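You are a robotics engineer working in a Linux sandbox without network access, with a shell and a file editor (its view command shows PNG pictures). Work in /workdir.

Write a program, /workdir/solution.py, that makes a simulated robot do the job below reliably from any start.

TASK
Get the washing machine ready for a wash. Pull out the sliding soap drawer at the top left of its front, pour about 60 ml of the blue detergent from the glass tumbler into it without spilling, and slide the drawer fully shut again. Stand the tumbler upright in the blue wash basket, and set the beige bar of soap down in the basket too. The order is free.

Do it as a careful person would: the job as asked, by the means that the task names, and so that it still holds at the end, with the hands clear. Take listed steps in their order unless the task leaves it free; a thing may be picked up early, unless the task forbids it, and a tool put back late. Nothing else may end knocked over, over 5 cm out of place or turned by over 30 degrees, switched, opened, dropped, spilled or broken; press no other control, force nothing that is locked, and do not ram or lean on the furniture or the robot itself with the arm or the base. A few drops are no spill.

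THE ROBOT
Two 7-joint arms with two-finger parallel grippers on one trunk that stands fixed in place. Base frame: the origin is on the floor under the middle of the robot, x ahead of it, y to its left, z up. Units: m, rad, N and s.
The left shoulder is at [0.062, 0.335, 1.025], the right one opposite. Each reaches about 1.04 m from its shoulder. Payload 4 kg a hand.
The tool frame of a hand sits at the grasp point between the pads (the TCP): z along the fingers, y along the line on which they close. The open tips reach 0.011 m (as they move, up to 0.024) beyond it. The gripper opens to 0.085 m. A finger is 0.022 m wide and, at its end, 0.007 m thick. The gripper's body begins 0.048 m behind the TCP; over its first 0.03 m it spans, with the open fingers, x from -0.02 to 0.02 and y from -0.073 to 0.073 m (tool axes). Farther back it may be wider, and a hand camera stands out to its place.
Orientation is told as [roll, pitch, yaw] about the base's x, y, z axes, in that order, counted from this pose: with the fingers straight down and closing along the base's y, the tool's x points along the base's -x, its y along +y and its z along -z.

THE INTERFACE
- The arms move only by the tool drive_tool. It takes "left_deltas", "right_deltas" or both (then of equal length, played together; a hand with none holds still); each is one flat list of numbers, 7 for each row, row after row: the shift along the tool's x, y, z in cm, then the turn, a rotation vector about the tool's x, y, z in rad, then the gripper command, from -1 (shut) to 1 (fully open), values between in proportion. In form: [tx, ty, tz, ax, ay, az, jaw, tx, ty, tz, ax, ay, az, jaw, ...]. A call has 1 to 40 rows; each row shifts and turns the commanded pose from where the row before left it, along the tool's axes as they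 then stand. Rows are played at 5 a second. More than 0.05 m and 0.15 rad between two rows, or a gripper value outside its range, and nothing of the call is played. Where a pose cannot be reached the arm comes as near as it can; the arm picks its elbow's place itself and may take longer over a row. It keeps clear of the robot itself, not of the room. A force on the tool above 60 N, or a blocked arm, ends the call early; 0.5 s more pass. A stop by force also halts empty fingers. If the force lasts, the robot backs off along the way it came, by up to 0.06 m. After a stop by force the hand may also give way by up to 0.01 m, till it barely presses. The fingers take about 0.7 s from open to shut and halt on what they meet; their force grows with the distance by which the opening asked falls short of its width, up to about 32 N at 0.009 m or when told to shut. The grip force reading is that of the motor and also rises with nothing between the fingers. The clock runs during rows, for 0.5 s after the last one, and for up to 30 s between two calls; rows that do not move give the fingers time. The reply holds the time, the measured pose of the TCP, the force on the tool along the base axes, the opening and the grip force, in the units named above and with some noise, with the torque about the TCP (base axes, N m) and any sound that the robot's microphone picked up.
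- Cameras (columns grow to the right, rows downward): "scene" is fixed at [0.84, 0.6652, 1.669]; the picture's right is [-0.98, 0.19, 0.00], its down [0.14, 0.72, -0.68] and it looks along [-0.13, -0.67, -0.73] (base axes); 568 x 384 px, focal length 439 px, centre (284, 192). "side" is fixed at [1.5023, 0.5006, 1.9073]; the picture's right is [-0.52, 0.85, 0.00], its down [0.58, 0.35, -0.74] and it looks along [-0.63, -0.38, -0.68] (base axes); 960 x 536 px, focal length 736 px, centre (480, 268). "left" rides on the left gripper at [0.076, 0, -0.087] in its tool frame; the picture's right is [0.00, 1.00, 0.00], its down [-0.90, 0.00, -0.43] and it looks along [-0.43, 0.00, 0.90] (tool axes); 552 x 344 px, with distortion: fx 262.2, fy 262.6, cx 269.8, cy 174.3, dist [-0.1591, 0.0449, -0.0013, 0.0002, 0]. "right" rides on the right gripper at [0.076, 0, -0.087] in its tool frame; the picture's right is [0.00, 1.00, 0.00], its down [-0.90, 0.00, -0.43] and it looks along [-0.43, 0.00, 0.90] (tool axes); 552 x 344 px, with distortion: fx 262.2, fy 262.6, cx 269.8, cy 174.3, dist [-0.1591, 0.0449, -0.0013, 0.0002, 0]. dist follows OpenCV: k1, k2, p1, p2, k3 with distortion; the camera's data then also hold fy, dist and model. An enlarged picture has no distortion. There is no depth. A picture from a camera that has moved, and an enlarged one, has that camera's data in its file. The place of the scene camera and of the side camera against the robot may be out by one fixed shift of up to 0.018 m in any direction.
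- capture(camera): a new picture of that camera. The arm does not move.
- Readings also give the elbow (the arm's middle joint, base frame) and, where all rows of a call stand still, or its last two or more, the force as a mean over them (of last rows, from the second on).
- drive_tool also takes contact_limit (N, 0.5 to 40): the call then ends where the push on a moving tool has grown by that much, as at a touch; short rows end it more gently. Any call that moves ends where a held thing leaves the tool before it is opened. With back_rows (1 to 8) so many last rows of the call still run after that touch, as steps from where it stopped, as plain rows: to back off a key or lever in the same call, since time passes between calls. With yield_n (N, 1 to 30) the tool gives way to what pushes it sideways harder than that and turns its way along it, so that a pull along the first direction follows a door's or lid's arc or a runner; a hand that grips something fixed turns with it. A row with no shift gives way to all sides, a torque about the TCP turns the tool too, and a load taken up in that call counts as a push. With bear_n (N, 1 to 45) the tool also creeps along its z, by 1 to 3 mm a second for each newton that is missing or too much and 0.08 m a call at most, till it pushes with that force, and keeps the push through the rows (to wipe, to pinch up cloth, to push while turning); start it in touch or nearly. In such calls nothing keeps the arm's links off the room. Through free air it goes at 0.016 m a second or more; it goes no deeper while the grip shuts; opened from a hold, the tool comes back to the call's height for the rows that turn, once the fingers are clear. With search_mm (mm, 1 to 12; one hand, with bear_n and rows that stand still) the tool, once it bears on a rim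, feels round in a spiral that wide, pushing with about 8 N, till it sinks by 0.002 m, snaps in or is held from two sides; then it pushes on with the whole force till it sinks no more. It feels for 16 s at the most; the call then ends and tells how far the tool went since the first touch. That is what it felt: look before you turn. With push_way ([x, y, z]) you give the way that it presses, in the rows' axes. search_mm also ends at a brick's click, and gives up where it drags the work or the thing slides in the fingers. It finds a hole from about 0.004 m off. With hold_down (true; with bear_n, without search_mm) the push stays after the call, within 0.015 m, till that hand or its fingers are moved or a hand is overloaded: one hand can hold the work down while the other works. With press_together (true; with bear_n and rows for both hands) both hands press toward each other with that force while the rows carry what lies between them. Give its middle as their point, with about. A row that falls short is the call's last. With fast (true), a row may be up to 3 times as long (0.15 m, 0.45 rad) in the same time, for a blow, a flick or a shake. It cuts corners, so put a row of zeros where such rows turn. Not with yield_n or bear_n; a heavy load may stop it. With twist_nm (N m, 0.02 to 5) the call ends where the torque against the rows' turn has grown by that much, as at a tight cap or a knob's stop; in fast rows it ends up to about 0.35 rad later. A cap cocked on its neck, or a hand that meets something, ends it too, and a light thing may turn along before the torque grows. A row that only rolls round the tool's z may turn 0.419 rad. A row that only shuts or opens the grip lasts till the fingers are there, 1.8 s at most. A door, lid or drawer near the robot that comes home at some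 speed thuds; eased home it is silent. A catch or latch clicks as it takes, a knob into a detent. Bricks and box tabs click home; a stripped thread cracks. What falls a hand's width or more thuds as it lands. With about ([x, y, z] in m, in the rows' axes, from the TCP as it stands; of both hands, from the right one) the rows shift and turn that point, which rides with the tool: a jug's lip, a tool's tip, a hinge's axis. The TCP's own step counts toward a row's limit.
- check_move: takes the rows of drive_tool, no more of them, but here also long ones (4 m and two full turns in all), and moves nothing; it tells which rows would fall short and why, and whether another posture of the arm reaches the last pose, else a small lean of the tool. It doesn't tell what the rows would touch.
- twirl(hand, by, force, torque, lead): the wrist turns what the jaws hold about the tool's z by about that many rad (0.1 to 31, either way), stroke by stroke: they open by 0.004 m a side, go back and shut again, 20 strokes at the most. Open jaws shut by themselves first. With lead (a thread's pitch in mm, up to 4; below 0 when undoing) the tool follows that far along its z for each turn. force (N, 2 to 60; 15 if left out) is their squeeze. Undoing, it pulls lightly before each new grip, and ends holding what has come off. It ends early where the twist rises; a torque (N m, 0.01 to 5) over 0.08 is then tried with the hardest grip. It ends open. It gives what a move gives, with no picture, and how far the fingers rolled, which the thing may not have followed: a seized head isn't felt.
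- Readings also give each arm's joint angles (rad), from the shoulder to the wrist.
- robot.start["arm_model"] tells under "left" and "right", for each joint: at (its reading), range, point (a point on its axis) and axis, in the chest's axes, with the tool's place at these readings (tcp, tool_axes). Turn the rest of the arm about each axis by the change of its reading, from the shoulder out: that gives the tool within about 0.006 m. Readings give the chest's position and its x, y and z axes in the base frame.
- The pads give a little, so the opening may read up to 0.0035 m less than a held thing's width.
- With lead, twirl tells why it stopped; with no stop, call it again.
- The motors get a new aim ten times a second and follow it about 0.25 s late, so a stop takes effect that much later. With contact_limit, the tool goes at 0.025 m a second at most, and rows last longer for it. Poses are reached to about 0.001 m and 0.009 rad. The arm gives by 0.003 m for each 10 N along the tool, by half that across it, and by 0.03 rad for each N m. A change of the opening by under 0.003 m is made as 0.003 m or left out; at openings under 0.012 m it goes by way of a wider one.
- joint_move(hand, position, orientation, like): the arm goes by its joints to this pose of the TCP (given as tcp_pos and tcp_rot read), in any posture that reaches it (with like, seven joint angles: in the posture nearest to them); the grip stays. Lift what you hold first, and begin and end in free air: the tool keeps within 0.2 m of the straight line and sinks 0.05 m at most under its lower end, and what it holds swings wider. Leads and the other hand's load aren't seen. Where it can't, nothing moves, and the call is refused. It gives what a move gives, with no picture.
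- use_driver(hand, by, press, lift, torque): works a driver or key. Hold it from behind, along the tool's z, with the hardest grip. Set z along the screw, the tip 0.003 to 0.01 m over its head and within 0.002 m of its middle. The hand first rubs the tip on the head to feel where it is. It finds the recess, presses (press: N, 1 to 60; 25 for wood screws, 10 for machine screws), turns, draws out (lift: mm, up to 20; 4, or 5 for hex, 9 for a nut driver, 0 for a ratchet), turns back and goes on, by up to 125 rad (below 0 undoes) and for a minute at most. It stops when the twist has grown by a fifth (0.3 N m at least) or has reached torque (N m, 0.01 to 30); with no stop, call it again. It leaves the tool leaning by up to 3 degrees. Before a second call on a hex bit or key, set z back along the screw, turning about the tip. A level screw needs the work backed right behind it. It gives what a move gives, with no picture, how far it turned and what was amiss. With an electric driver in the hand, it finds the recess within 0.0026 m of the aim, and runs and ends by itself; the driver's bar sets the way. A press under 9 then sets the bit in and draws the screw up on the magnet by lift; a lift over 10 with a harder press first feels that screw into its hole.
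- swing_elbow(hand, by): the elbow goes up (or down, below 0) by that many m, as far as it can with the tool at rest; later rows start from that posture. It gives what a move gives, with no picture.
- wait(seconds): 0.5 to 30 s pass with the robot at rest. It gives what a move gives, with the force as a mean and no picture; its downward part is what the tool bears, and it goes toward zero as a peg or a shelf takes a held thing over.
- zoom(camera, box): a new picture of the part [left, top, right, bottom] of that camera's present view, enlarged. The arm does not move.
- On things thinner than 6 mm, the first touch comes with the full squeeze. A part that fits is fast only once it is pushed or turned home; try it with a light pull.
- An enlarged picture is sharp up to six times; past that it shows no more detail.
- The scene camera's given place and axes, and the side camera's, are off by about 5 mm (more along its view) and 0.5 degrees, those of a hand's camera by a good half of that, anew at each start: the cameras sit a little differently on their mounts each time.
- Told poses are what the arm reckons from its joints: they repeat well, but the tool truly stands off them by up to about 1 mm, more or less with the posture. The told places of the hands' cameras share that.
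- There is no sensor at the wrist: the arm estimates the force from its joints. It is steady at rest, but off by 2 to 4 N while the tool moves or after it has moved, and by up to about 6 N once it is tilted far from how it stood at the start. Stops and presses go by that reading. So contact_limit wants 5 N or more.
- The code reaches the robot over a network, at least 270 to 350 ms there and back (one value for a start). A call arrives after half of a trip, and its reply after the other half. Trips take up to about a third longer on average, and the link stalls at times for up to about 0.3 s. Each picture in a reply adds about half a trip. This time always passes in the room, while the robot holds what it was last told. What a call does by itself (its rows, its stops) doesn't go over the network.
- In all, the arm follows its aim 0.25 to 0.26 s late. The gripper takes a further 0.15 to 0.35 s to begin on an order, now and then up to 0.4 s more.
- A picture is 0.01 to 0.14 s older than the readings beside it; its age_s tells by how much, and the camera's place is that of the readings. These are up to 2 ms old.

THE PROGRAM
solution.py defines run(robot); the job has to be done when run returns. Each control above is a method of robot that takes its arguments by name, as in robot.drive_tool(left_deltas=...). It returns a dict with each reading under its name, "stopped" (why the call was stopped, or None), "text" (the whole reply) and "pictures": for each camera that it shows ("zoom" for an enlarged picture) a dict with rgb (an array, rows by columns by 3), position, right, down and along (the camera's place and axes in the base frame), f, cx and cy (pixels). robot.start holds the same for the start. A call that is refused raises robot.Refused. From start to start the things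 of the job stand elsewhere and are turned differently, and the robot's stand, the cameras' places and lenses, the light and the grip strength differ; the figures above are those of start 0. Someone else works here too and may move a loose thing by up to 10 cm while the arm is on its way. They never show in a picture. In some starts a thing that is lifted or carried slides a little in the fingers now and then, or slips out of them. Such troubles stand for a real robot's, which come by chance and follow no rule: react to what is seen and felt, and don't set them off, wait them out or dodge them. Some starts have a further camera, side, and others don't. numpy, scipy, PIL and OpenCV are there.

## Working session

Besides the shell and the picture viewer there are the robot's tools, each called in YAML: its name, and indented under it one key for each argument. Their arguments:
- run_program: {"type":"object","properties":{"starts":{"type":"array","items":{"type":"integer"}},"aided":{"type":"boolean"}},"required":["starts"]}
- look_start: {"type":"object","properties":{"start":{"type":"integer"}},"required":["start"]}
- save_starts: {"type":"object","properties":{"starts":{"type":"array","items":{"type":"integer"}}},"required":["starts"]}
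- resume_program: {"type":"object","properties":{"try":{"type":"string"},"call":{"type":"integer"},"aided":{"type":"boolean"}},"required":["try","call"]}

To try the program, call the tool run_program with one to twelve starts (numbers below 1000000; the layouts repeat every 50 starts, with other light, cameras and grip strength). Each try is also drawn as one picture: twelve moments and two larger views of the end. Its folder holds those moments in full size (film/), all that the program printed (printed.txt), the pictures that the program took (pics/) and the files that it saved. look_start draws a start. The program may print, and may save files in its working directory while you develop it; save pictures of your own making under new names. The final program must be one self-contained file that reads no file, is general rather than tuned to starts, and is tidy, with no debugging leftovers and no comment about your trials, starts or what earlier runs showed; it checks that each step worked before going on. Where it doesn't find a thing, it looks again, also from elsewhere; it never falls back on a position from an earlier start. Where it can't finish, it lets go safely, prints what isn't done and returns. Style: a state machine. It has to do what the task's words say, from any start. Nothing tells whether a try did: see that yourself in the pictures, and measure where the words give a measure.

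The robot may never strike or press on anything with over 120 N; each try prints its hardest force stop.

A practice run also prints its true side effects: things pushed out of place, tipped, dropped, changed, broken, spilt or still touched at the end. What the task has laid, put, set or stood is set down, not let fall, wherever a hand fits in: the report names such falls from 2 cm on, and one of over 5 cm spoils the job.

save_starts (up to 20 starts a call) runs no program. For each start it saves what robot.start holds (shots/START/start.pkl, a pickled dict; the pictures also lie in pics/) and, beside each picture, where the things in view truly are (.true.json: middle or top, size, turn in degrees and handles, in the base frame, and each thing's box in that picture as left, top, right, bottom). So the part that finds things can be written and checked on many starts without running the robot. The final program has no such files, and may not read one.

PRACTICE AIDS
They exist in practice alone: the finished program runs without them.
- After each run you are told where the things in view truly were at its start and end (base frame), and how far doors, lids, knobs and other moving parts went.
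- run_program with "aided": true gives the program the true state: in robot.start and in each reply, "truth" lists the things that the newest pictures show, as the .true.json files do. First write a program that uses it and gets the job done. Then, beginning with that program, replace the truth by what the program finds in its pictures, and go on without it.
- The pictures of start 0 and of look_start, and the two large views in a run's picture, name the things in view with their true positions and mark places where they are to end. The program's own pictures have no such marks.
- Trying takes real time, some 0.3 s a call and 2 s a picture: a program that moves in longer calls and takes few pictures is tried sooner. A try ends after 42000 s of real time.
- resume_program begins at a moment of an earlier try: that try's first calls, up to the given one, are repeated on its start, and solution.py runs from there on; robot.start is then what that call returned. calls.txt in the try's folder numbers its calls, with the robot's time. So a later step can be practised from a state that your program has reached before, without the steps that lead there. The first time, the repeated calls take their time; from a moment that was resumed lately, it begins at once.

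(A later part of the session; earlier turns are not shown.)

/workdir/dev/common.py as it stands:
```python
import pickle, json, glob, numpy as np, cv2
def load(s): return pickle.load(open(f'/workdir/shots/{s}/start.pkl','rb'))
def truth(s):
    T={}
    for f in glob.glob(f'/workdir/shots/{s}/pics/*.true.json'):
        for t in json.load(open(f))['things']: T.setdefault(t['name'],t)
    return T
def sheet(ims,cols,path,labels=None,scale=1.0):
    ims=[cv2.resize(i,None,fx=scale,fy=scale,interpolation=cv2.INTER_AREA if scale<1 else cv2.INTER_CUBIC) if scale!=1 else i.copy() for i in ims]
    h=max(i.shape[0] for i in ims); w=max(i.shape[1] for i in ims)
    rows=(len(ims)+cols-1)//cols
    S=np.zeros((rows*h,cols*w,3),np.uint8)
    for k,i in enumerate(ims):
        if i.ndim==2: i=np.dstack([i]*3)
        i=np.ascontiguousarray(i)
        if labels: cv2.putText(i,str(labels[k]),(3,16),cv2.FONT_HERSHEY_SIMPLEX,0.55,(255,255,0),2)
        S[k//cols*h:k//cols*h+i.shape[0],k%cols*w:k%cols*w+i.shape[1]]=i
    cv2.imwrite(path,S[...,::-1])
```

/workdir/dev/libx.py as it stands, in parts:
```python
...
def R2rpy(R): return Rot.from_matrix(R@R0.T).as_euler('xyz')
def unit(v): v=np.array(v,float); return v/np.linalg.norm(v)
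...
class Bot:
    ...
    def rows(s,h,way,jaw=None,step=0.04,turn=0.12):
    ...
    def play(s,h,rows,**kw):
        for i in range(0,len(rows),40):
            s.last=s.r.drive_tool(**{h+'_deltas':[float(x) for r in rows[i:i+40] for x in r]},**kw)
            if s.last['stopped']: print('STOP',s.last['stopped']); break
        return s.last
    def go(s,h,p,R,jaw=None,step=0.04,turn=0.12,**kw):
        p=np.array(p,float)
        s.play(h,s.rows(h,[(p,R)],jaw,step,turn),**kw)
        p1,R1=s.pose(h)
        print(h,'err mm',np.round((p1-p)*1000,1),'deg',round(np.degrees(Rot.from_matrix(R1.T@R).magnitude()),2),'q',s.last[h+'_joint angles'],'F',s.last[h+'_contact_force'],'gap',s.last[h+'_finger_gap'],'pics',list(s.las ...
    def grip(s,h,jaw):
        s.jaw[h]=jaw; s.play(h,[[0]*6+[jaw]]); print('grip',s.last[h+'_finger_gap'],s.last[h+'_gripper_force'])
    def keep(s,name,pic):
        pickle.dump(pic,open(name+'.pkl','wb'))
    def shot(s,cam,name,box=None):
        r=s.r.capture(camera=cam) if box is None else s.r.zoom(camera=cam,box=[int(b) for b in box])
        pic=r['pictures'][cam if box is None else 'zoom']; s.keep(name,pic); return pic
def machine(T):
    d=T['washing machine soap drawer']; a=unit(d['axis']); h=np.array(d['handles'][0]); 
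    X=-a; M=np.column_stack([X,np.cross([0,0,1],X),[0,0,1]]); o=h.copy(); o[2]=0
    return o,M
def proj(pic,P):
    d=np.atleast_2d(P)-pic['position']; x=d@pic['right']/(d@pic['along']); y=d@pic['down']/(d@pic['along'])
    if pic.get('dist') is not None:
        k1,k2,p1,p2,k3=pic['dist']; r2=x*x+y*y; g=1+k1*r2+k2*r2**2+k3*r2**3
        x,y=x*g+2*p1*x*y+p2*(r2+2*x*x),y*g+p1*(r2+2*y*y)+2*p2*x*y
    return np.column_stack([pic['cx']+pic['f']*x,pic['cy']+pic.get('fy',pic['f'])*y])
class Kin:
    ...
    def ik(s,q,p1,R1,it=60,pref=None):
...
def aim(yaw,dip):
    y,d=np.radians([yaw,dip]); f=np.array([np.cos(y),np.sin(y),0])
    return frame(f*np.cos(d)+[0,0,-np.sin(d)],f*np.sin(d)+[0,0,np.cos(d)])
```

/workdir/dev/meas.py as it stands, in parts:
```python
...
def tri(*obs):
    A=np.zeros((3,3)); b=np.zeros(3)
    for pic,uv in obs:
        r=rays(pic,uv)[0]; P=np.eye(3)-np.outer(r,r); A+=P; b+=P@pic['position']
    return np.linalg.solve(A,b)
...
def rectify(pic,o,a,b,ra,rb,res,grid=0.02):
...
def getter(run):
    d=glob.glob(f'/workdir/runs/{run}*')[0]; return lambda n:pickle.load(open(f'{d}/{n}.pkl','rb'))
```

View /workdir/dev/a.png

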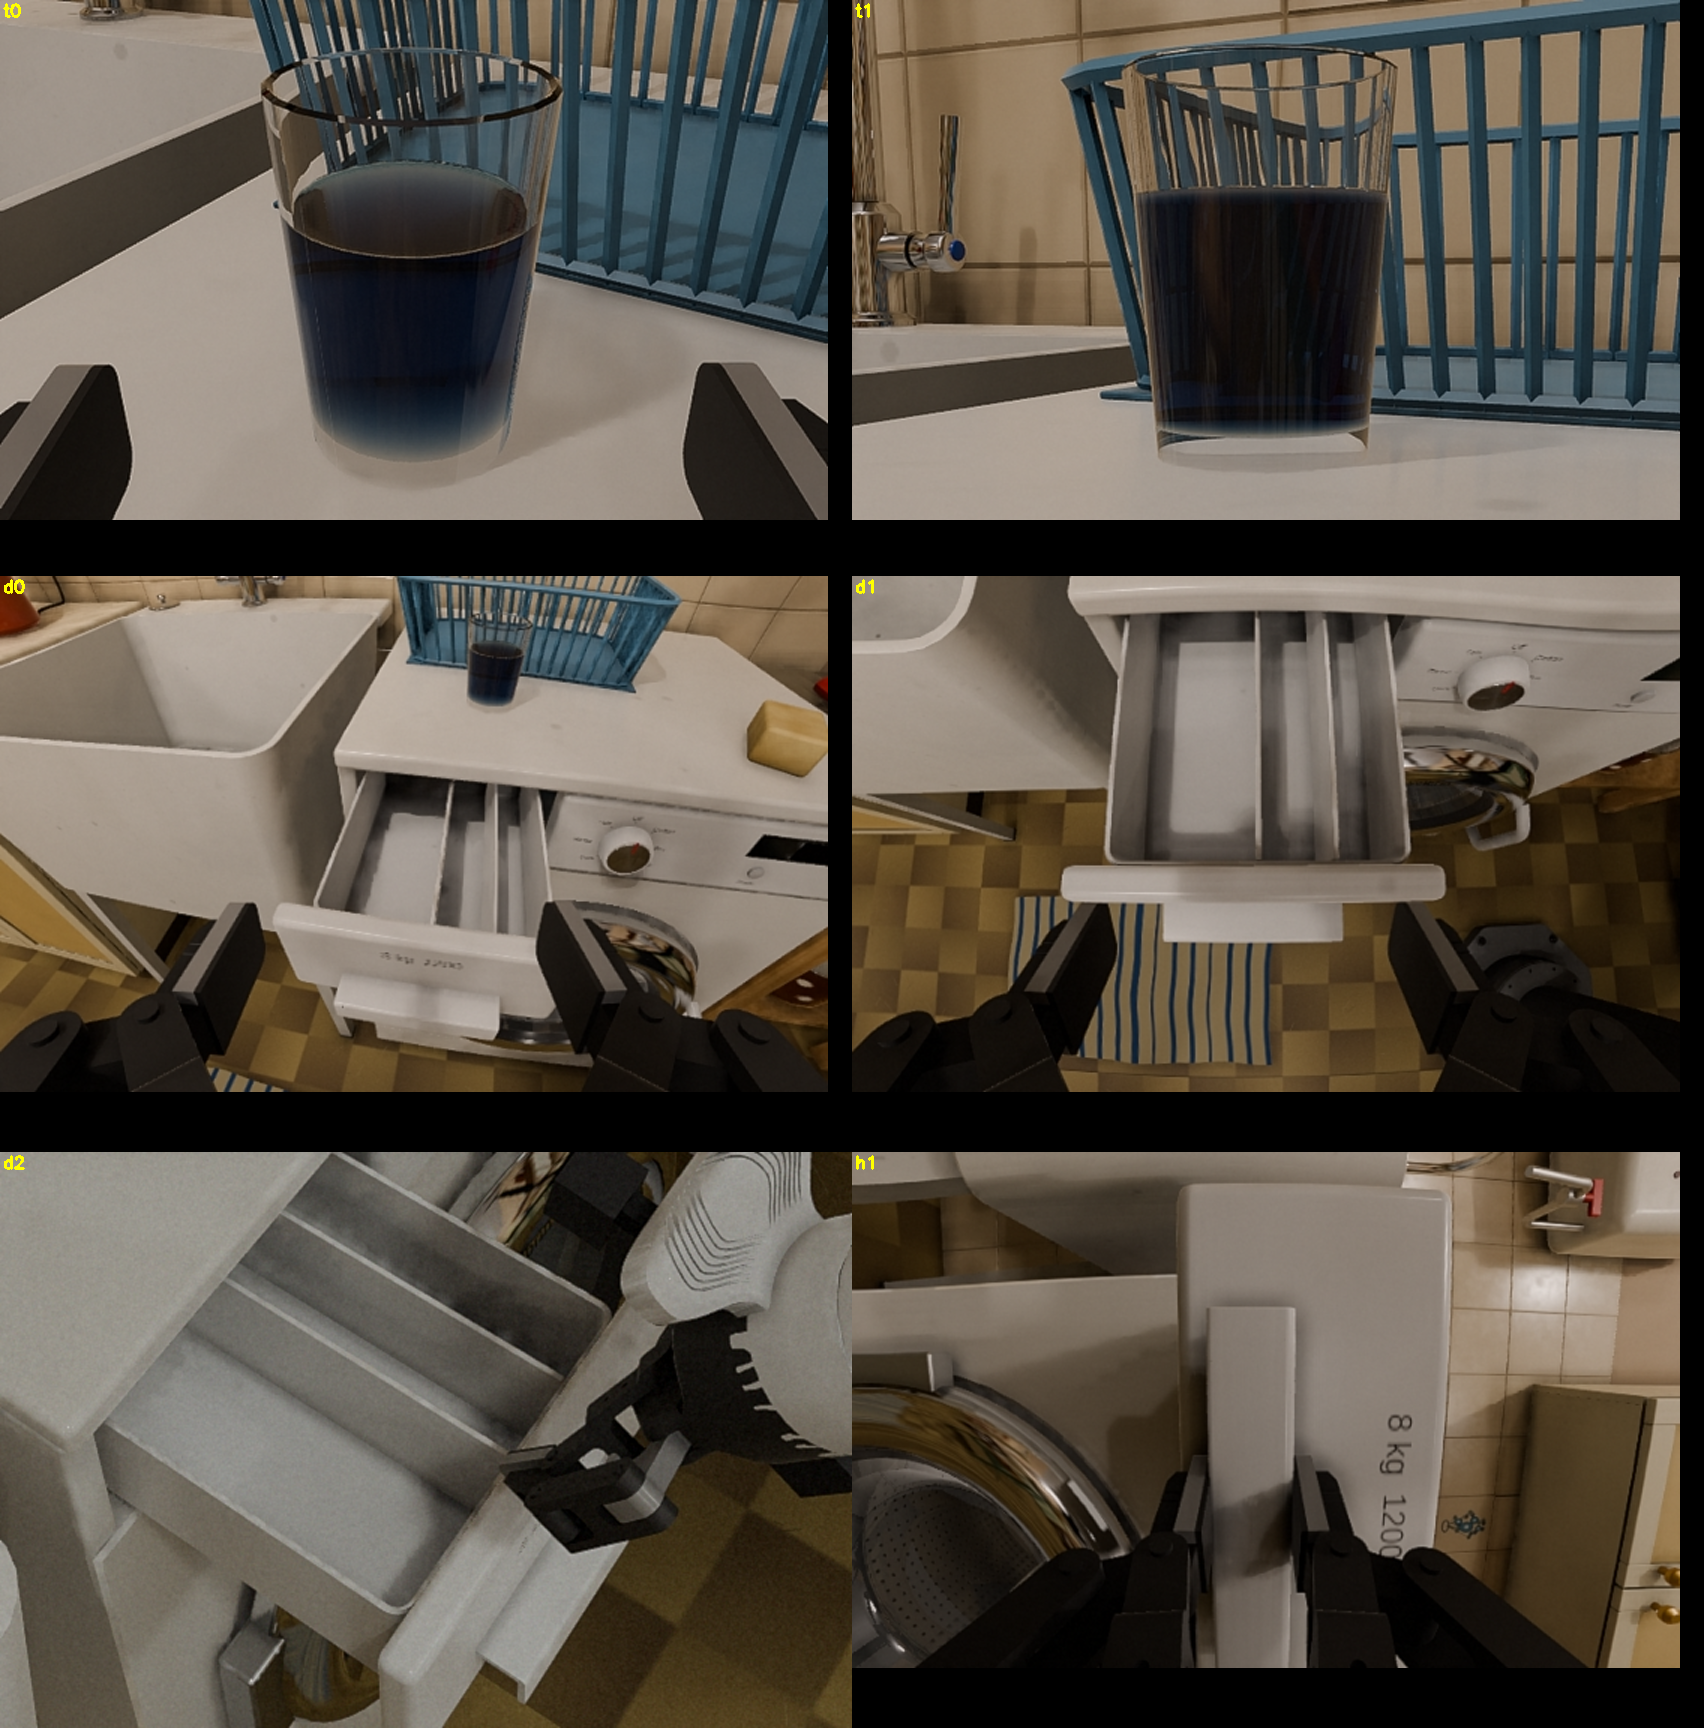

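```bash
cd /workdir/dev; python3 -c "
from meas import *
f=getter('006')
o,M=machine(truth(0)); X,Y,Z=M.T
c=np.array([.883,.043,0])
ims=[]
for n in ('t0','t1'):
    p=f(n); print(p['position'],p['f'],np.linalg.norm((c-p['position'])[:2]))
    a=unit(np.cross(c-p['position'],Z))
    ims.append(rectify(p,c,a,Z,(-.04,.04),(.955,.835),.00015,.005))
ims.append(rectify(f('d1'),o+Z*.805,Y,X,(.13,-.13),(.04,-.2),.0004,.01))
sheet(ims,3,'a.png')
m=lambda P:(P-o)@M
d0=lambda u,v:(f('d0'),(u/1.5,(v-576)/1.5)); d1=lambda u,v:(f('d1'),((u-852)/1.5,(v-576)/1.5))
print('div1 front',m(tri(d0(433,922),d1(1258,858))),'div2',m(tri(d0(497,930),d1(1335,858))),'left',m(tri(d0(315,900),d1(1106,855))),'panel',m(tri(d0(277,908),d1(1065,880))))
"
```

```text
[0.7242 0.1015 0.9822] 517.0 0.16923265051401878
[0.6024 0.1449 0.8937] 802.7 0.2985296802664686
div1 front [-0.1236 -0.002   0.8137] div2 [-0.1238 -0.0463  0.8142] left [-0.1225  0.0844  0.818 ] panel [-0.1372  0.1068  0.8221]
```

View /workdir/dev/a.png

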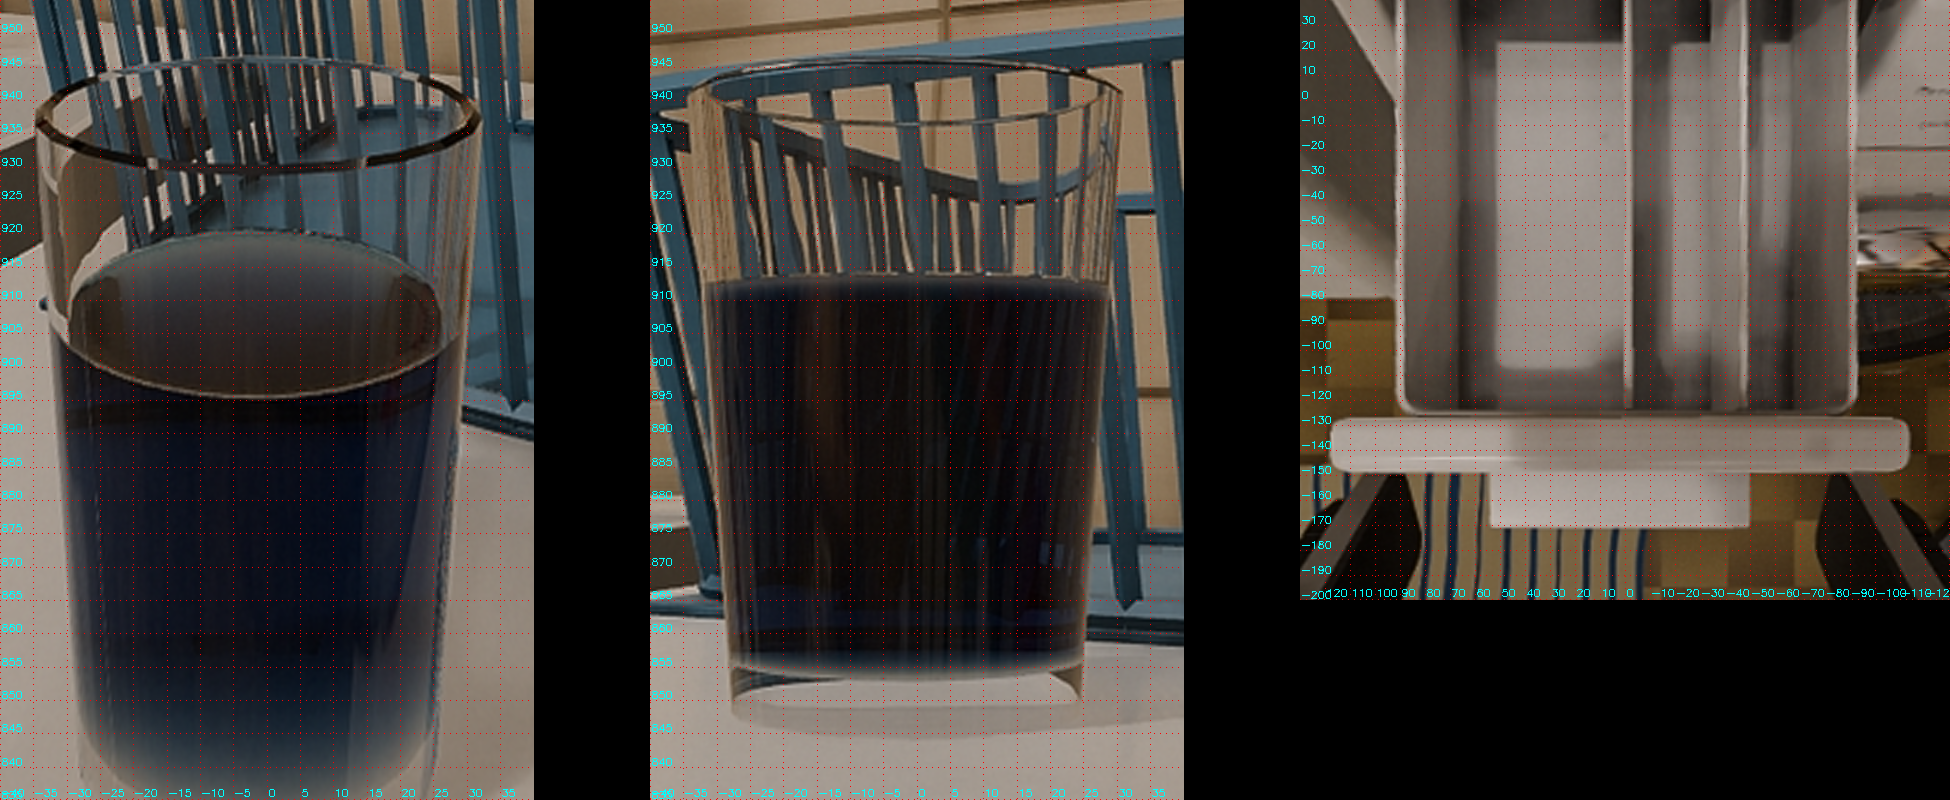

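```bash
cd /workdir; cat > dev/e4.py <<'E'
def held(tilt,level=None):
    z=np.linspace(.006,.09,400); z=(z[1:]+z[:-1])/2; r=.0245+(z-.006)/.084*.006
    if level is not None: return (np.pi*r*r*(z<level)).mean()*.084e6
    x=np.clip((.0305-(.09-z)/np.tan(tilt))/r,-1,1)
    return (r*r*(np.arccos(x)-x*np.sqrt(1-x*x))).mean()*.084e6
def run(robot):
    b=Bot(robot); K={h:Kin(robot.start,h) for h in ('left','right')} if 'arm_model' in robot.start else None
    o=np.array([.8,.1755,0]); X=unit([1,-1,0]); Z=np.array([0,0,1.]); Y=np.cross(Z,X); M=np.column_stack([X,Y,Z]); W=lambda x,y,z:o+M@[x,y,z]
    for t in range(35,90,5): print(t,round(held(np.radians(t)),1),end='; ')
    foot=np.array([.883,.043,.85])
    def zoomat(cam,name,P,r):
        pic=b.shot(cam,name+'_full'); c=proj(pic,P)[0]; b.shot(cam,name,[c[0]-r,c[1]-r,c[0]+r,c[1]+r])
    R=aim(-20,20); g=foot+[0,0,.052]-R[:,2]*.005
    b.go('left',g-R[:,2]*.1+[0,0,.03],R)
    b.go('left',g-R[:,2]*.06,R)
    b.go('left',g,R,step=.01)
    b.shot('left','g0')
    b.grip('left',-1)
    b.shot('left','g1')
    b.go('left',g+[0,0,.03],R,step=.01)
    b.shot('left','g2')
    d=unit([R[0,2],R[1,2],0]); lip=foot+Z*.09+d*.031; ax=np.cross(Z,d)
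    def pose(t,L):
        Q=Rot.from_rotvec(ax*np.radians(t)).as_matrix(); return L+Q@(g-lip),Q@R
    L=W(-.045,.04,.96)
    b.go('left',*pose(0,L),step=.015)
    def tilt(t0,t1,rate):
        n=max(1,int(abs(t1-t0)/rate)); way=[pose(t,W(-.045,.04,.845+.09*np.cos(np.radians(t))+.01)) for t in np.linspace(t0,t1,n+1)[1:]]
        b.play('left',b.rows('left',way)); print(t1,b.last['t'],b.pose('left')[0]-way[-1][0],b.last['left_joint angles'],b.last['left_contact_force'],b.last['left_ft_torque'],b.last['truth'] if t1==70 else '')
    tilt(0,40,3); b.shot('left','p40')
    tilt(40,50,1); b.shot('left','p50')
    tilt(50,58,1); b.shot('left','p58'); zoomat('scene','s58',W(-.05,.04,.85),50)
    tilt(58,66,1); zoomat('scene','s66',W(-.05,.04,.85),50); b.shot('left','p66')
    tilt(66,70,1); b.shot('left','p70')
    for i in range(3):
        robot.wait(seconds=1.5); b.shot('left','w%d'%i)
    zoomat('scene','s70',W(-.05,.04,.85),50)
    tilt(70,0,3); b.shot('left','g3')
    b.go('left',g+[0,0,.02],R,step=.015)
    b.go('left',g+[0,0,-.005],R,step=.002,contact_limit=5)
    b.grip('left',1)
    b.go('left',g-R[:,2]*.08,R,step=.02)
    tum=foot+[0,0,.045]
    R=aim(-20,0);b.go('left',tum+[0,0,.012]-R[:,2]*.08,R)
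    zoomat('left','t0',tum,85)
    R=aim(-20,-10)
    b.go('left',tum+[0,0,.0]-R[:,2]*.08,R)
    zoomat('left','t1',tum,85)
    b.go('left',W(-.1,.04,.95),aim(-45,50))
    b.shot('left','d1')
E
cat dev/libx.py dev/e4.py > solution.py
```

```text
(no output)
```

resume_program:
  try: "runs/006_start0"
  call: 34
  aided: true

```text
start 0: the program ran to its end; ended at 124 s after 45 calls; force stops 0; side effects: none; picture: runs/007_start0/film.png
truly, at the start (base frame, m): washing machine soap drawer middle [0.872, 0.098, 0.77], slid to 0.0 (shut 0.0, open 0.2); detergent tumbler middle [0.883, 0.043, 0.895], turned 148.0 degrees; wash basket middle [0.993, -0.133, 0.905], turned 41.0 degrees; laundry soap middle [0.638, -0.156, 0.87], turned 109.0 degrees; washing machine start button middle [0.501, -0.155, 0.76], slid to -0.0 (shut 0.0, open 0.002); red pepper middle [0.47, -0.401, 0.815], turned -135.0 degrees; washing machine power button middle [0.575, -0.08, 0.76], slid to -0.0 (shut 0.0, open 0.002)
truly, at the end (base frame, m): washing machine soap drawer middle [0.75, 0.219, 0.77], slid to 0.1717 (shut 0.0, open 0.2); detergent tumbler middle [0.885, 0.044, 0.895], turned 154.0 degrees; wash basket middle [0.993, -0.133, 0.905], turned 41.0 degrees; laundry soap middle [0.638, -0.156, 0.87], turned 109.0 degrees; washing machine program dial middle [0.679, 0.035, 0.776], turned to -0.0 degrees (shut 0.0, open 315.0); red pepper middle [0.47, -0.401, 0.815], turned -135.0 degrees; washing machine power button middle [0.575, -0.08, 0.76], slid to -0.0 (shut 0.0, open 0.002)
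truly, parts that move: washing machine soap drawer slides from 0 (shut) to 200 (open) mm: 0 at the start, 0 to 171.7 on the way, 171.7 at the end; washing machine start button slides from 0 (shut) to 2 (open) mm: -0 at the start, -0 to -0 on the way, -0 at the end; washing machine power button slides from 0 (shut) to 2 (open) mm: -0 at the start, -0 to -0 on the way, -0 at the end; washing machine program dial turns from 0 (shut) to 315 (open) degrees: -0 at the start, -0 to -0 on the way, -0 at the end; washing machine door turns from 0 (shut) to 130 (open) degrees: 0 at the start, 0 to 0 on the way, 0 at the end
056843  0.00019996  0.00046397] [0.433, 1.004, 0.96, 0.948, 2.246, -1.323, -2.471] [-0.6, 1.6, -2.0] [-0.36, 0.1, 0.07] 
66 84.9 [-0.00016711 -0.00020898 -0.00135803] [0.337, 1.115, 0.958, 0.628, 2.281, -1.566, -2.634] [-1.6, 1.8, -1.8] [-0.33, -0.18, 0.07] 
70 88.0 [ 0.00035359 -0.00034335  0.00088448] [0.262, 1.189, 0.951, 0.386, 2.281, -1.712, -2.737] [0.9, 1.8, -2.2] [-0.37, 0.26, -0.01] [{'name': 'washing machine soap drawer', 'centre': [0.751, 0.218, 0.77], 'handles': [[0.68, 0.296, 0.751]], 'moves': 'slides', 'axis': [-0.71, 0.71, 0.0], 'now': 0.1703, 'shut_open': [0.0, 0.2]}, {'name': 'detergent tumbler', 'centre': [0.748, 0.254, 0.899], 'size': [0.064, 0.061, 0.09], 'yaw': 141.0, 'tilt': 70, 'foot_top_z': [0.851, 0.947]}, {'name': 'wash basket', 'centre': [0.993, -0.133, 0.905], 'size': [0.34, 0.26, 0.11], 'yaw': 41.0, 'tilt': 0, 'foot_top_z': [0.85, 0.96]}, {'name': 'laundry soap', 'centre': [0.638, -0.156, 0.87], 'size': [0.085, 0.055, 0.04], 'yaw': 109.0, 'tilt': 0, 'foot_top_z': [0.85, 0.89]}, {'name': 'washing machine program dial', 'centre': [0.679, 0.035, 0.776], 'handles': [[0.678, 0.036, 0.776]], 'moves': 'turns', 'axis': [0.71, -0.71, 0.0],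 'pivot': [0.687, 0.028, 0.776], 'now': -0.0, 'shut_open': [0.0, 315.0]}, {'name': 'red pepper', 'centre': [0.47, -0.401, 0.815], 'size': [0.05, 0.125, 0.036], 'yaw': -135.0, 'tilt': 9, 'foot_top_z': [0.788, 0.841]}]
0 103.4 [ 8.11162581e-05  8.86330132e-04 -4.10100717e-04] [0.374, 0.927, 0.628, 1.937, 0.56, -1.105, -0.66] [-0.7, 2.4, -1.4] [-0.26, 0.3, -0.06] 
left err mm [ 0.5 -0.8  0.7] deg 0.21 q [0.611, 1.051, 0.543, 1.368, 0.379, -0.508, -0.771] F [-0.1, 1.0, -2.3] gap 0.0585 pics []
STOP stopped in row 13 (left hand): the force on the tool changed by as much as was asked; the commanded pose now lies on the row's line, as far along as the tool got
left err mm [ 0.  -0.3  5.3] deg 0.2 q [0.616, 1.091, 0.557, 1.372, 0.332, -0.543, -0.744] F [0.8, 1.7, 0.9] gap 0.0585 pics []
grip 0.0853 0.1
left err mm [ 0.3  0.5 -0.9] deg 0.2 q [0.679, 0.942, 0.585, 1.681, 0.298, -0.689, -0.658] F [-0.4, 1.9, -1.1] gap 0.0853 pics []
left err mm [0.5 0.4 0.2] deg 0.4 q [0.677, 1.203, 0.564, 1.698, -0.091, -1.216, -0.497] F [0.2, 1.9, 0.6] gap 0.0853 pics []
left err mm [-0.8 -1.1  2.1] deg 0.24 q [0.66, 1.381, 0.527, 1.587, -0.264, -1.426, -0.449] F [1.0, -0.2, 3.0] gap 0.0853 pics []
left err mm [ 0.1  1.5 -2.7] deg 0.21 q [0.379, 0.991, 1.164, 1.339, 1.529, -1.412, -1.457] F [-1.3, -0.1, 0.8] gap 0.0853 pics []
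```

```bash
cd /workdir/dev; head -12 ../runs/007*/printed.txt | cut -c1-220; python3 -c "
from meas import *
f=getter('007')
L=['g0','g2','p40','p50','p58','p66','p70','w0','w2','s66','g3','t0','t1','d1']
sheet([f(n)['rgb'] for n in L],3,'a.png',L,1)
"
```

```text
35 142.4; 40 131.8; 45 120.0; 50 106.4; 55 90.4; 60 71.4; 65 52.5; 70 35.2; 75 20.2; 80 8.2; 85 0.5; left err mm [0.7 0.5 0.1] deg 0.13 q [0.771, 0.881, 0.737, 1.742, 0.417, -0.693, -0.822] F [0.8, 1.9, -0.1] gap 0.0853 
left err mm [-0.3 -1.3  0.5] deg 0.13 q [0.731, 1.012, 0.702, 1.609, 0.358, -0.679, -0.826] F [0.4, 1.7, 0.4] gap 0.0853 pics []
left err mm [-0.2  1.3 -0.2] deg 0.13 q [0.675, 1.124, 0.684, 1.375, 0.393, -0.574, -0.909] F [0.1, 1.7, 0.4] gap 0.0853 pics []
grip 0.0595 31.7
left err mm [-0.1  0.7 -0.1] deg 0.14 q [0.661, 1.061, 0.654, 1.374, 0.457, -0.527, -0.922] F [-1.3, 1.3, -2.3] gap 0.0595 pics []
left err mm [ 0.6 -0.3 -1.3] deg 0.39 q [0.443, 0.934, 0.742, 1.939, 0.581, -1.133, -0.747] F [-0.5, 1.3, -2.8] gap 0.0595 pics []
40 74.8 [ 0.00105287 -0.00013537  0.00010915] [0.504, 0.831, 0.871, 1.414, 2.005, -0.873, -2.101] [0.0, 1.7, -2.6] [-0.27, 0.17, 0.01] 
50 78.0 [ 2.13687053e-05 -6.03008640e-05  2.29203456e-04] [0.483, 0.922, 0.939, 1.171, 2.171, -1.122, -2.33] [0.2, 2.2, -2.0] [-0.34, 0.14, -0.05] 
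58 81.0 [-0.00056843  0.00019996  0.00046397] [0.433, 1.004, 0.96, 0.948, 2.246, -1.323, -2.471] [-0.6, 1.6, -2.0] [-0.36, 0.1, 0.07] 
66 84.9 [-0.00016711 -0.00020898 -0.00135803] [0.337, 1.115, 0.958, 0.628, 2.281, -1.566, -2.634] [-1.6, 1.8, -1.8] [-0.33, -0.18, 0.07] 
70 88.0 [ 0.00035359 -0.00034335  0.00088448] [0.262, 1.189, 0.951, 0.386, 2.281, -1.712, -2.737] [0.9, 1.8, -2.2] [-0.37, 0.26, -0.01] [{'name': 'washing machine soap drawer', 'centre': [0.751, 0.218, 0.77], 'handles': 
0 103.4 [ 8.11162581e-05  8.86330132e-04 -4.10100717e-04] [0.374, 0.927, 0.628, 1.937, 0.56, -1.105, -0.66] [-0.7, 2.4, -1.4] [-0.26, 0.3, -0.06] 
```

View /workdir/dev/a.png

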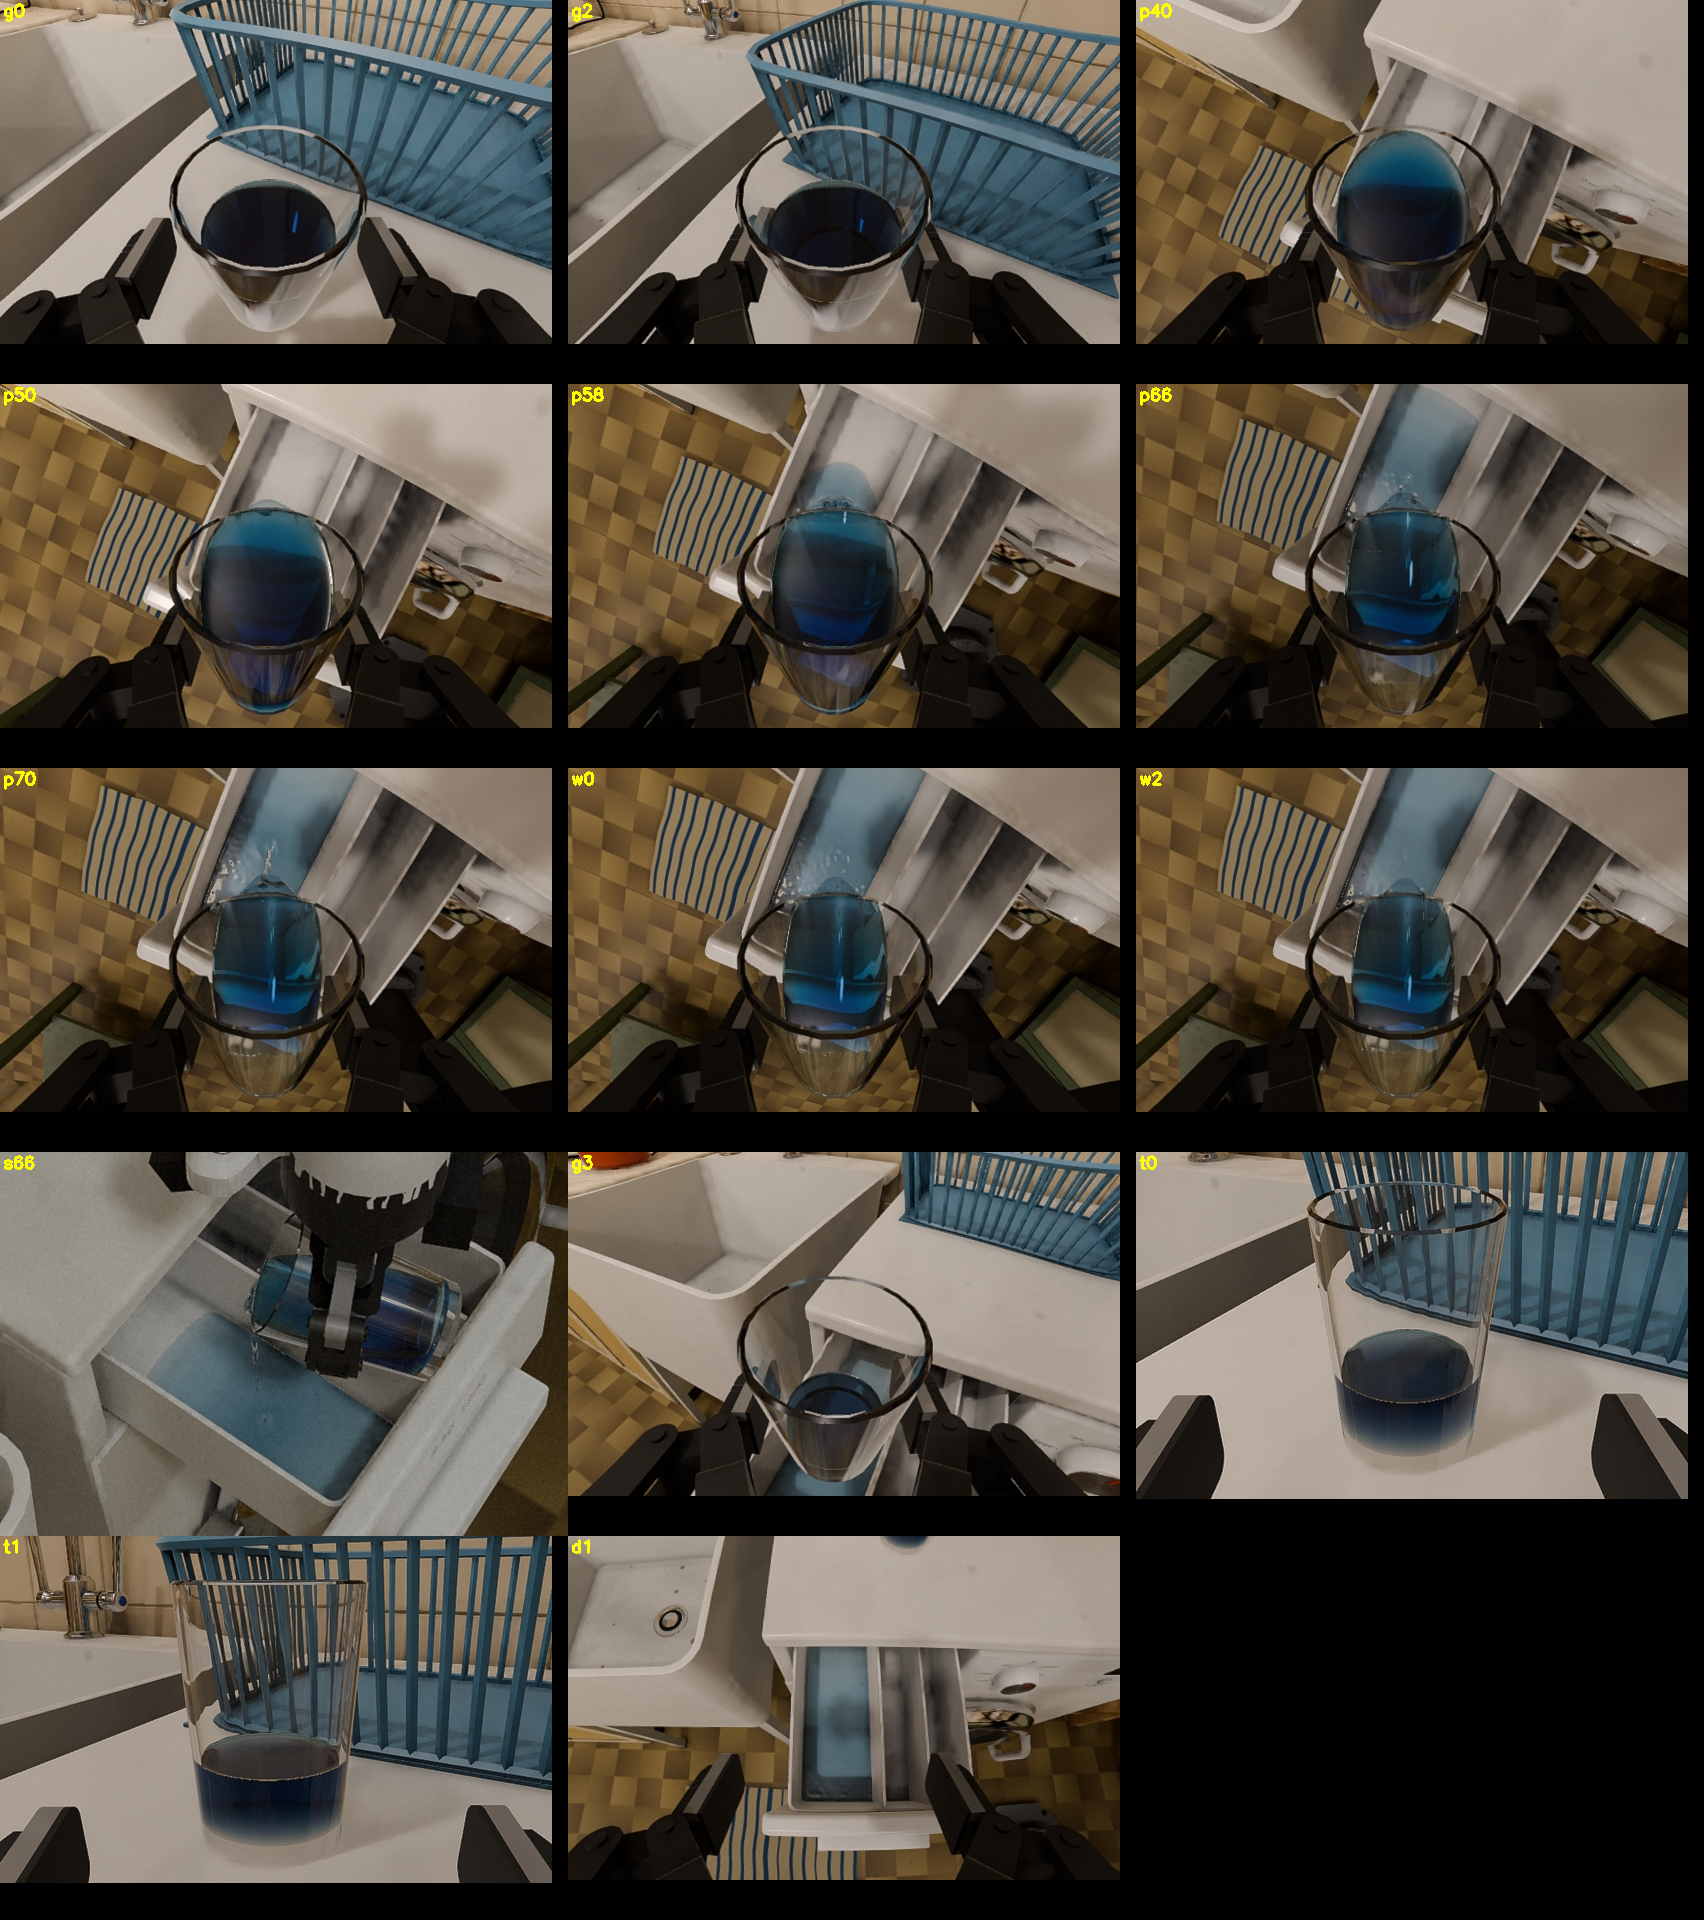

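```bash
cd /workdir; cat > dev/e5.py <<'E'
def run(robot):
    b=Bot(robot); K={h:Kin(robot.start,h) for h in ('left','right')}
    def jm(h,p,R,seed=[0,.5,0,1.3,0,1,0]):
        q,e=K[h].ik(seed,p,R,pref=np.array(seed))
        b.last=robot.joint_move(hand=h,position=list(p),orientation=list(R2rpy(R)),like=list(q[0]))
        print('jm',q.round(2),e,b.last[h+'_joint angles'],b.last['t'],b.last['stopped'])
    jm('right',np.array([.45,-.2,1.25]),aim(70,-25))
    jm('left',np.array([.75,.35,1.25]),aim(-10,0))
    def sh(n):
        pic=b.shot('right',n+'_full'); p,R=b.pose('left'); c=proj(pic,p-R[:,2]*.16)[0]; print(c)
        z=b.shot('right',n,[c[0]-130,max(0,c[1]-80),c[0]+130,c[1]+80]); z['pose']=(p,R); b.keep(n,z)
    sh('a')
    p,R=b.pose('left')
    b.go('left',p,R@Rot.from_rotvec([0,0,1.5708]).as_matrix()); sh('b')
    b.go('left',p,R,jaw=.4); sh('c')
    b.go('left',p,R@Rot.from_rotvec([0,0,-1.5708]).as_matrix()); sh('d')
E
cat dev/libx.py dev/e5.py > solution.py; cd dev;  python3 -c "
from meas import *
f=getter('007')
c=np.array([.885,.044,0]); Z=np.array([0,0,1.])
ims=[]
for n in ('t0','t1'):
    p=f(n); print(p['position'],p['f'],np.linalg.norm((c-p['position'])[:2]))
    a=unit(np.cross(c-p['position'],Z))
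    ims.append(rectify(p,c,a,Z,(-.04,.04),(.955,.835),.00015,.005))
sheet(ims,3,'b.png')"
```

```text
[0.7256 0.1014 0.9832] 517.0 0.1694199515995681
[0.7141 0.1029 0.9425] 517.3 0.1807650961883959
```

run_program:
  starts: [0]
  aided: true

```text
start 0: the program crashed; ended at 0 s after 1 calls; force stops 0; side effects: none; picture: runs/008_start0/film.png
truly, at the start (base frame, m): washing machine soap drawer middle [0.872, 0.098, 0.77], slid to 0.0 (shut 0.0, open 0.2); detergent tumbler middle [0.883, 0.043, 0.895], turned 148.0 degrees; wash basket middle [0.993, -0.133, 0.905], turned 41.0 degrees; laundry soap middle [0.638, -0.156, 0.87], turned 109.0 degrees; washing machine start button middle [0.501, -0.155, 0.76], slid to -0.0 (shut 0.0, open 0.002); red pepper middle [0.47, -0.401, 0.815], turned -135.0 degrees; washing machine power button middle [0.575, -0.08, 0.76], slid to -0.0 (shut 0.0, open 0.002)
truly, at the end (base frame, m): washing machine soap drawer middle [0.872, 0.098, 0.77], slid to 0.0 (shut 0.0, open 0.2); detergent tumbler middle [0.883, 0.043, 0.895], turned 148.0 degrees; wash basket middle [0.993, -0.133, 0.905], turned 41.0 degrees; laundry soap middle [0.638, -0.156, 0.87], turned 109.0 degrees; washing machine start button middle [0.501, -0.155, 0.76], slid to -0.0 (shut 0.0, open 0.002); red pepper middle [0.47, -0.401, 0.815], turned -135.0 degrees; washing machine power button middle [0.575, -0.08, 0.76], slid to -0.0 (shut 0.0, open 0.002)
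truly, parts that move: washing machine soap drawer slides from 0 (shut) to 200 (open) mm: 0 at the start, 0 to 0 on the way, 0 at the end; washing machine start button slides from 0 (shut) to 2 (open) mm: -0 at the start, -0 to -0 on the way, -0 at the end; washing machine power button slides from 0 (shut) to 2 (open) mm: -0 at the start, -0 to -0 on the way, -0 at the end
Traceback (most recent call last):
  File "solution.py", line 86, in run
    jm('right',np.array([.45,-.2,1.25]),aim(70,-25))
    ~~^^^^^^^^^^^^^^^^^^^^^^^^^^^^^^^^^^^^^^^^^^^^^^
  File "solution.py", line 84, in jm
    b.last=robot.joint_move(hand=h,position=list(p),orientation=list(R2rpy(R)),like=list(q[0]))
           ~~~~~~~~~~~~~~~~^^^^^^^^^^^^^^^^^^^^^^^^^^^^^^^^^^^^^^^^^^^^^^^^^^^^^^^^^^^^^^^^^^^^
Refused: it found no way there; nothing moved
```

```bash
cd /workdir; python3 - <<'E'
s=open('dev/e5.py').read()
s=s.replace("""    jm('right',np.array([.45,-.2,1.25]),aim(70,-25))
    jm('left',np.array([.75,.35,1.25]),aim(-10,0))
""","""    jm('left',np.array([.75,.35,1.25]),aim(-10,0))
    jm('right',np.array([.45,-.2,1.25]),aim(50,45))
    b.go('right',np.array([.5,-.1,1.25]),aim(70,-20))
""")
open('dev/e5.py','w').write(s)
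E
cat dev/libx.py dev/e5.py > solution.py
```

```text
(no output)
```

run_program:
  starts: [0]
  aided: true

```text
start 0: the program ran to its end; ended at 33 s after 14 calls; force stops 0; side effects: none; picture: runs/009_start0/film.png
truly, at the start (base frame, m): washing machine soap drawer middle [0.872, 0.098, 0.77], slid to 0.0 (shut 0.0, open 0.2); detergent tumbler middle [0.883, 0.043, 0.895], turned 148.0 degrees; wash basket middle [0.993, -0.133, 0.905], turned 41.0 degrees; laundry soap middle [0.638, -0.156, 0.87], turned 109.0 degrees; washing machine start button middle [0.501, -0.155, 0.76], slid to -0.0 (shut 0.0, open 0.002); red pepper middle [0.47, -0.401, 0.815], turned -135.0 degrees; washing machine power button middle [0.575, -0.08, 0.76], slid to -0.0 (shut 0.0, open 0.002)
truly, at the end (base frame, m): washing machine soap drawer middle [0.872, 0.098, 0.77], slid to 0.0 (shut 0.0, open 0.2); detergent tumbler middle [0.883, 0.043, 0.895], turned 148.0 degrees; wash basket middle [0.993, -0.133, 0.905], turned 41.0 degrees; laundry soap middle [0.638, -0.156, 0.87], turned 109.0 degrees
truly, parts that move: washing machine soap drawer slides from 0 (shut) to 200 (open) mm: 0 at the start, 0 to 0 on the way, 0 at the end; washing machine start button slides from 0 (shut) to 2 (open) mm: -0 at the start, -0 to -0 on the way, -0 at the end; washing machine power button slides from 0 (shut) to 2 (open) mm: -0 at the start, -0 to -0 on the way, -0 at the end
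solution.py:86: UserWarning: Gimbal lock detected. Setting third angle to zero since it is not possible to uniquely determine all angles.
  jm('left',np.array([.75,.35,1.25]),aim(-10,0))
jm [[-0.45  0.34 -0.33  1.83  0.54 -0.62 -0.34]] [0.00019753] [-0.443, 0.339, -0.332, 1.834, 0.534, -0.623, -0.333] 9.4 None
jm [[ 0.13 -0.16  0.23  1.63 -0.63  1.23  1.06]] [0.00015257] [0.113, -0.159, 0.215, 1.639, -0.637, 1.225, 1.068] 15.0 None
right err mm [ 0.5  0.7 -0.3] deg 0.54 q [0.122, 0.426, 0.326, 2.155, -1.986, 1.866, 2.512] F [-1.6, 1.5, -0.2] gap 0.0853 pics []
[234.54539912 166.70386532]
left err mm [ 0.8 -0.5 -0.4] deg 0.22 q [-0.148, 0.316, 0.056, 1.843, 0.613, -0.693, 1.059] F [-0.6, 1.0, -0.2] gap 0.0853 pics []
[234.95114572 166.99465618]
left err mm [-1.   0.5 -0.1] deg 0.28 q [-0.436, 0.333, -0.321, 1.838, 0.532, -0.618, -0.34] F [0.4, 2.0, -0.6] gap 0.0593 pics []
[234.08429903 166.62156995]
left err mm [-0.2  0.5 -0.3] deg 0.38 q [-0.777, 0.44, -0.812, 1.829, 0.353, -0.545, -1.56] F [0.3, 1.3, -0.8] gap 0.0593 pics []
[234.46799625 167.26389698]
```

```bash
cd /workdir/dev; python3 -c "
from meas import *
f=getter('009')
ims=[]
for n,k in (('a',0),('b',1),('c',0),('d',1)):
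    p=f(n); P,R=p['pose']
    ims.append(rectify(p,P,R[:,2],R[:,k],(-.37,.04),(.13,-.11),.0005,.02))
sheet(ims,2,'a.png')
b=cv2.imread('b.png'); a=cv2.imread('a.png'); b=cv2.resize(b,None,fx=.7,fy=.7)[:,:a.shape[1]]; b=np.pad(b,((0,0),(0,a.shape[1]-b.shape[1]),(0,0))); cv2.imwrite('a.png',np.vstack([a,b]))"
```

```text
(no output)
```

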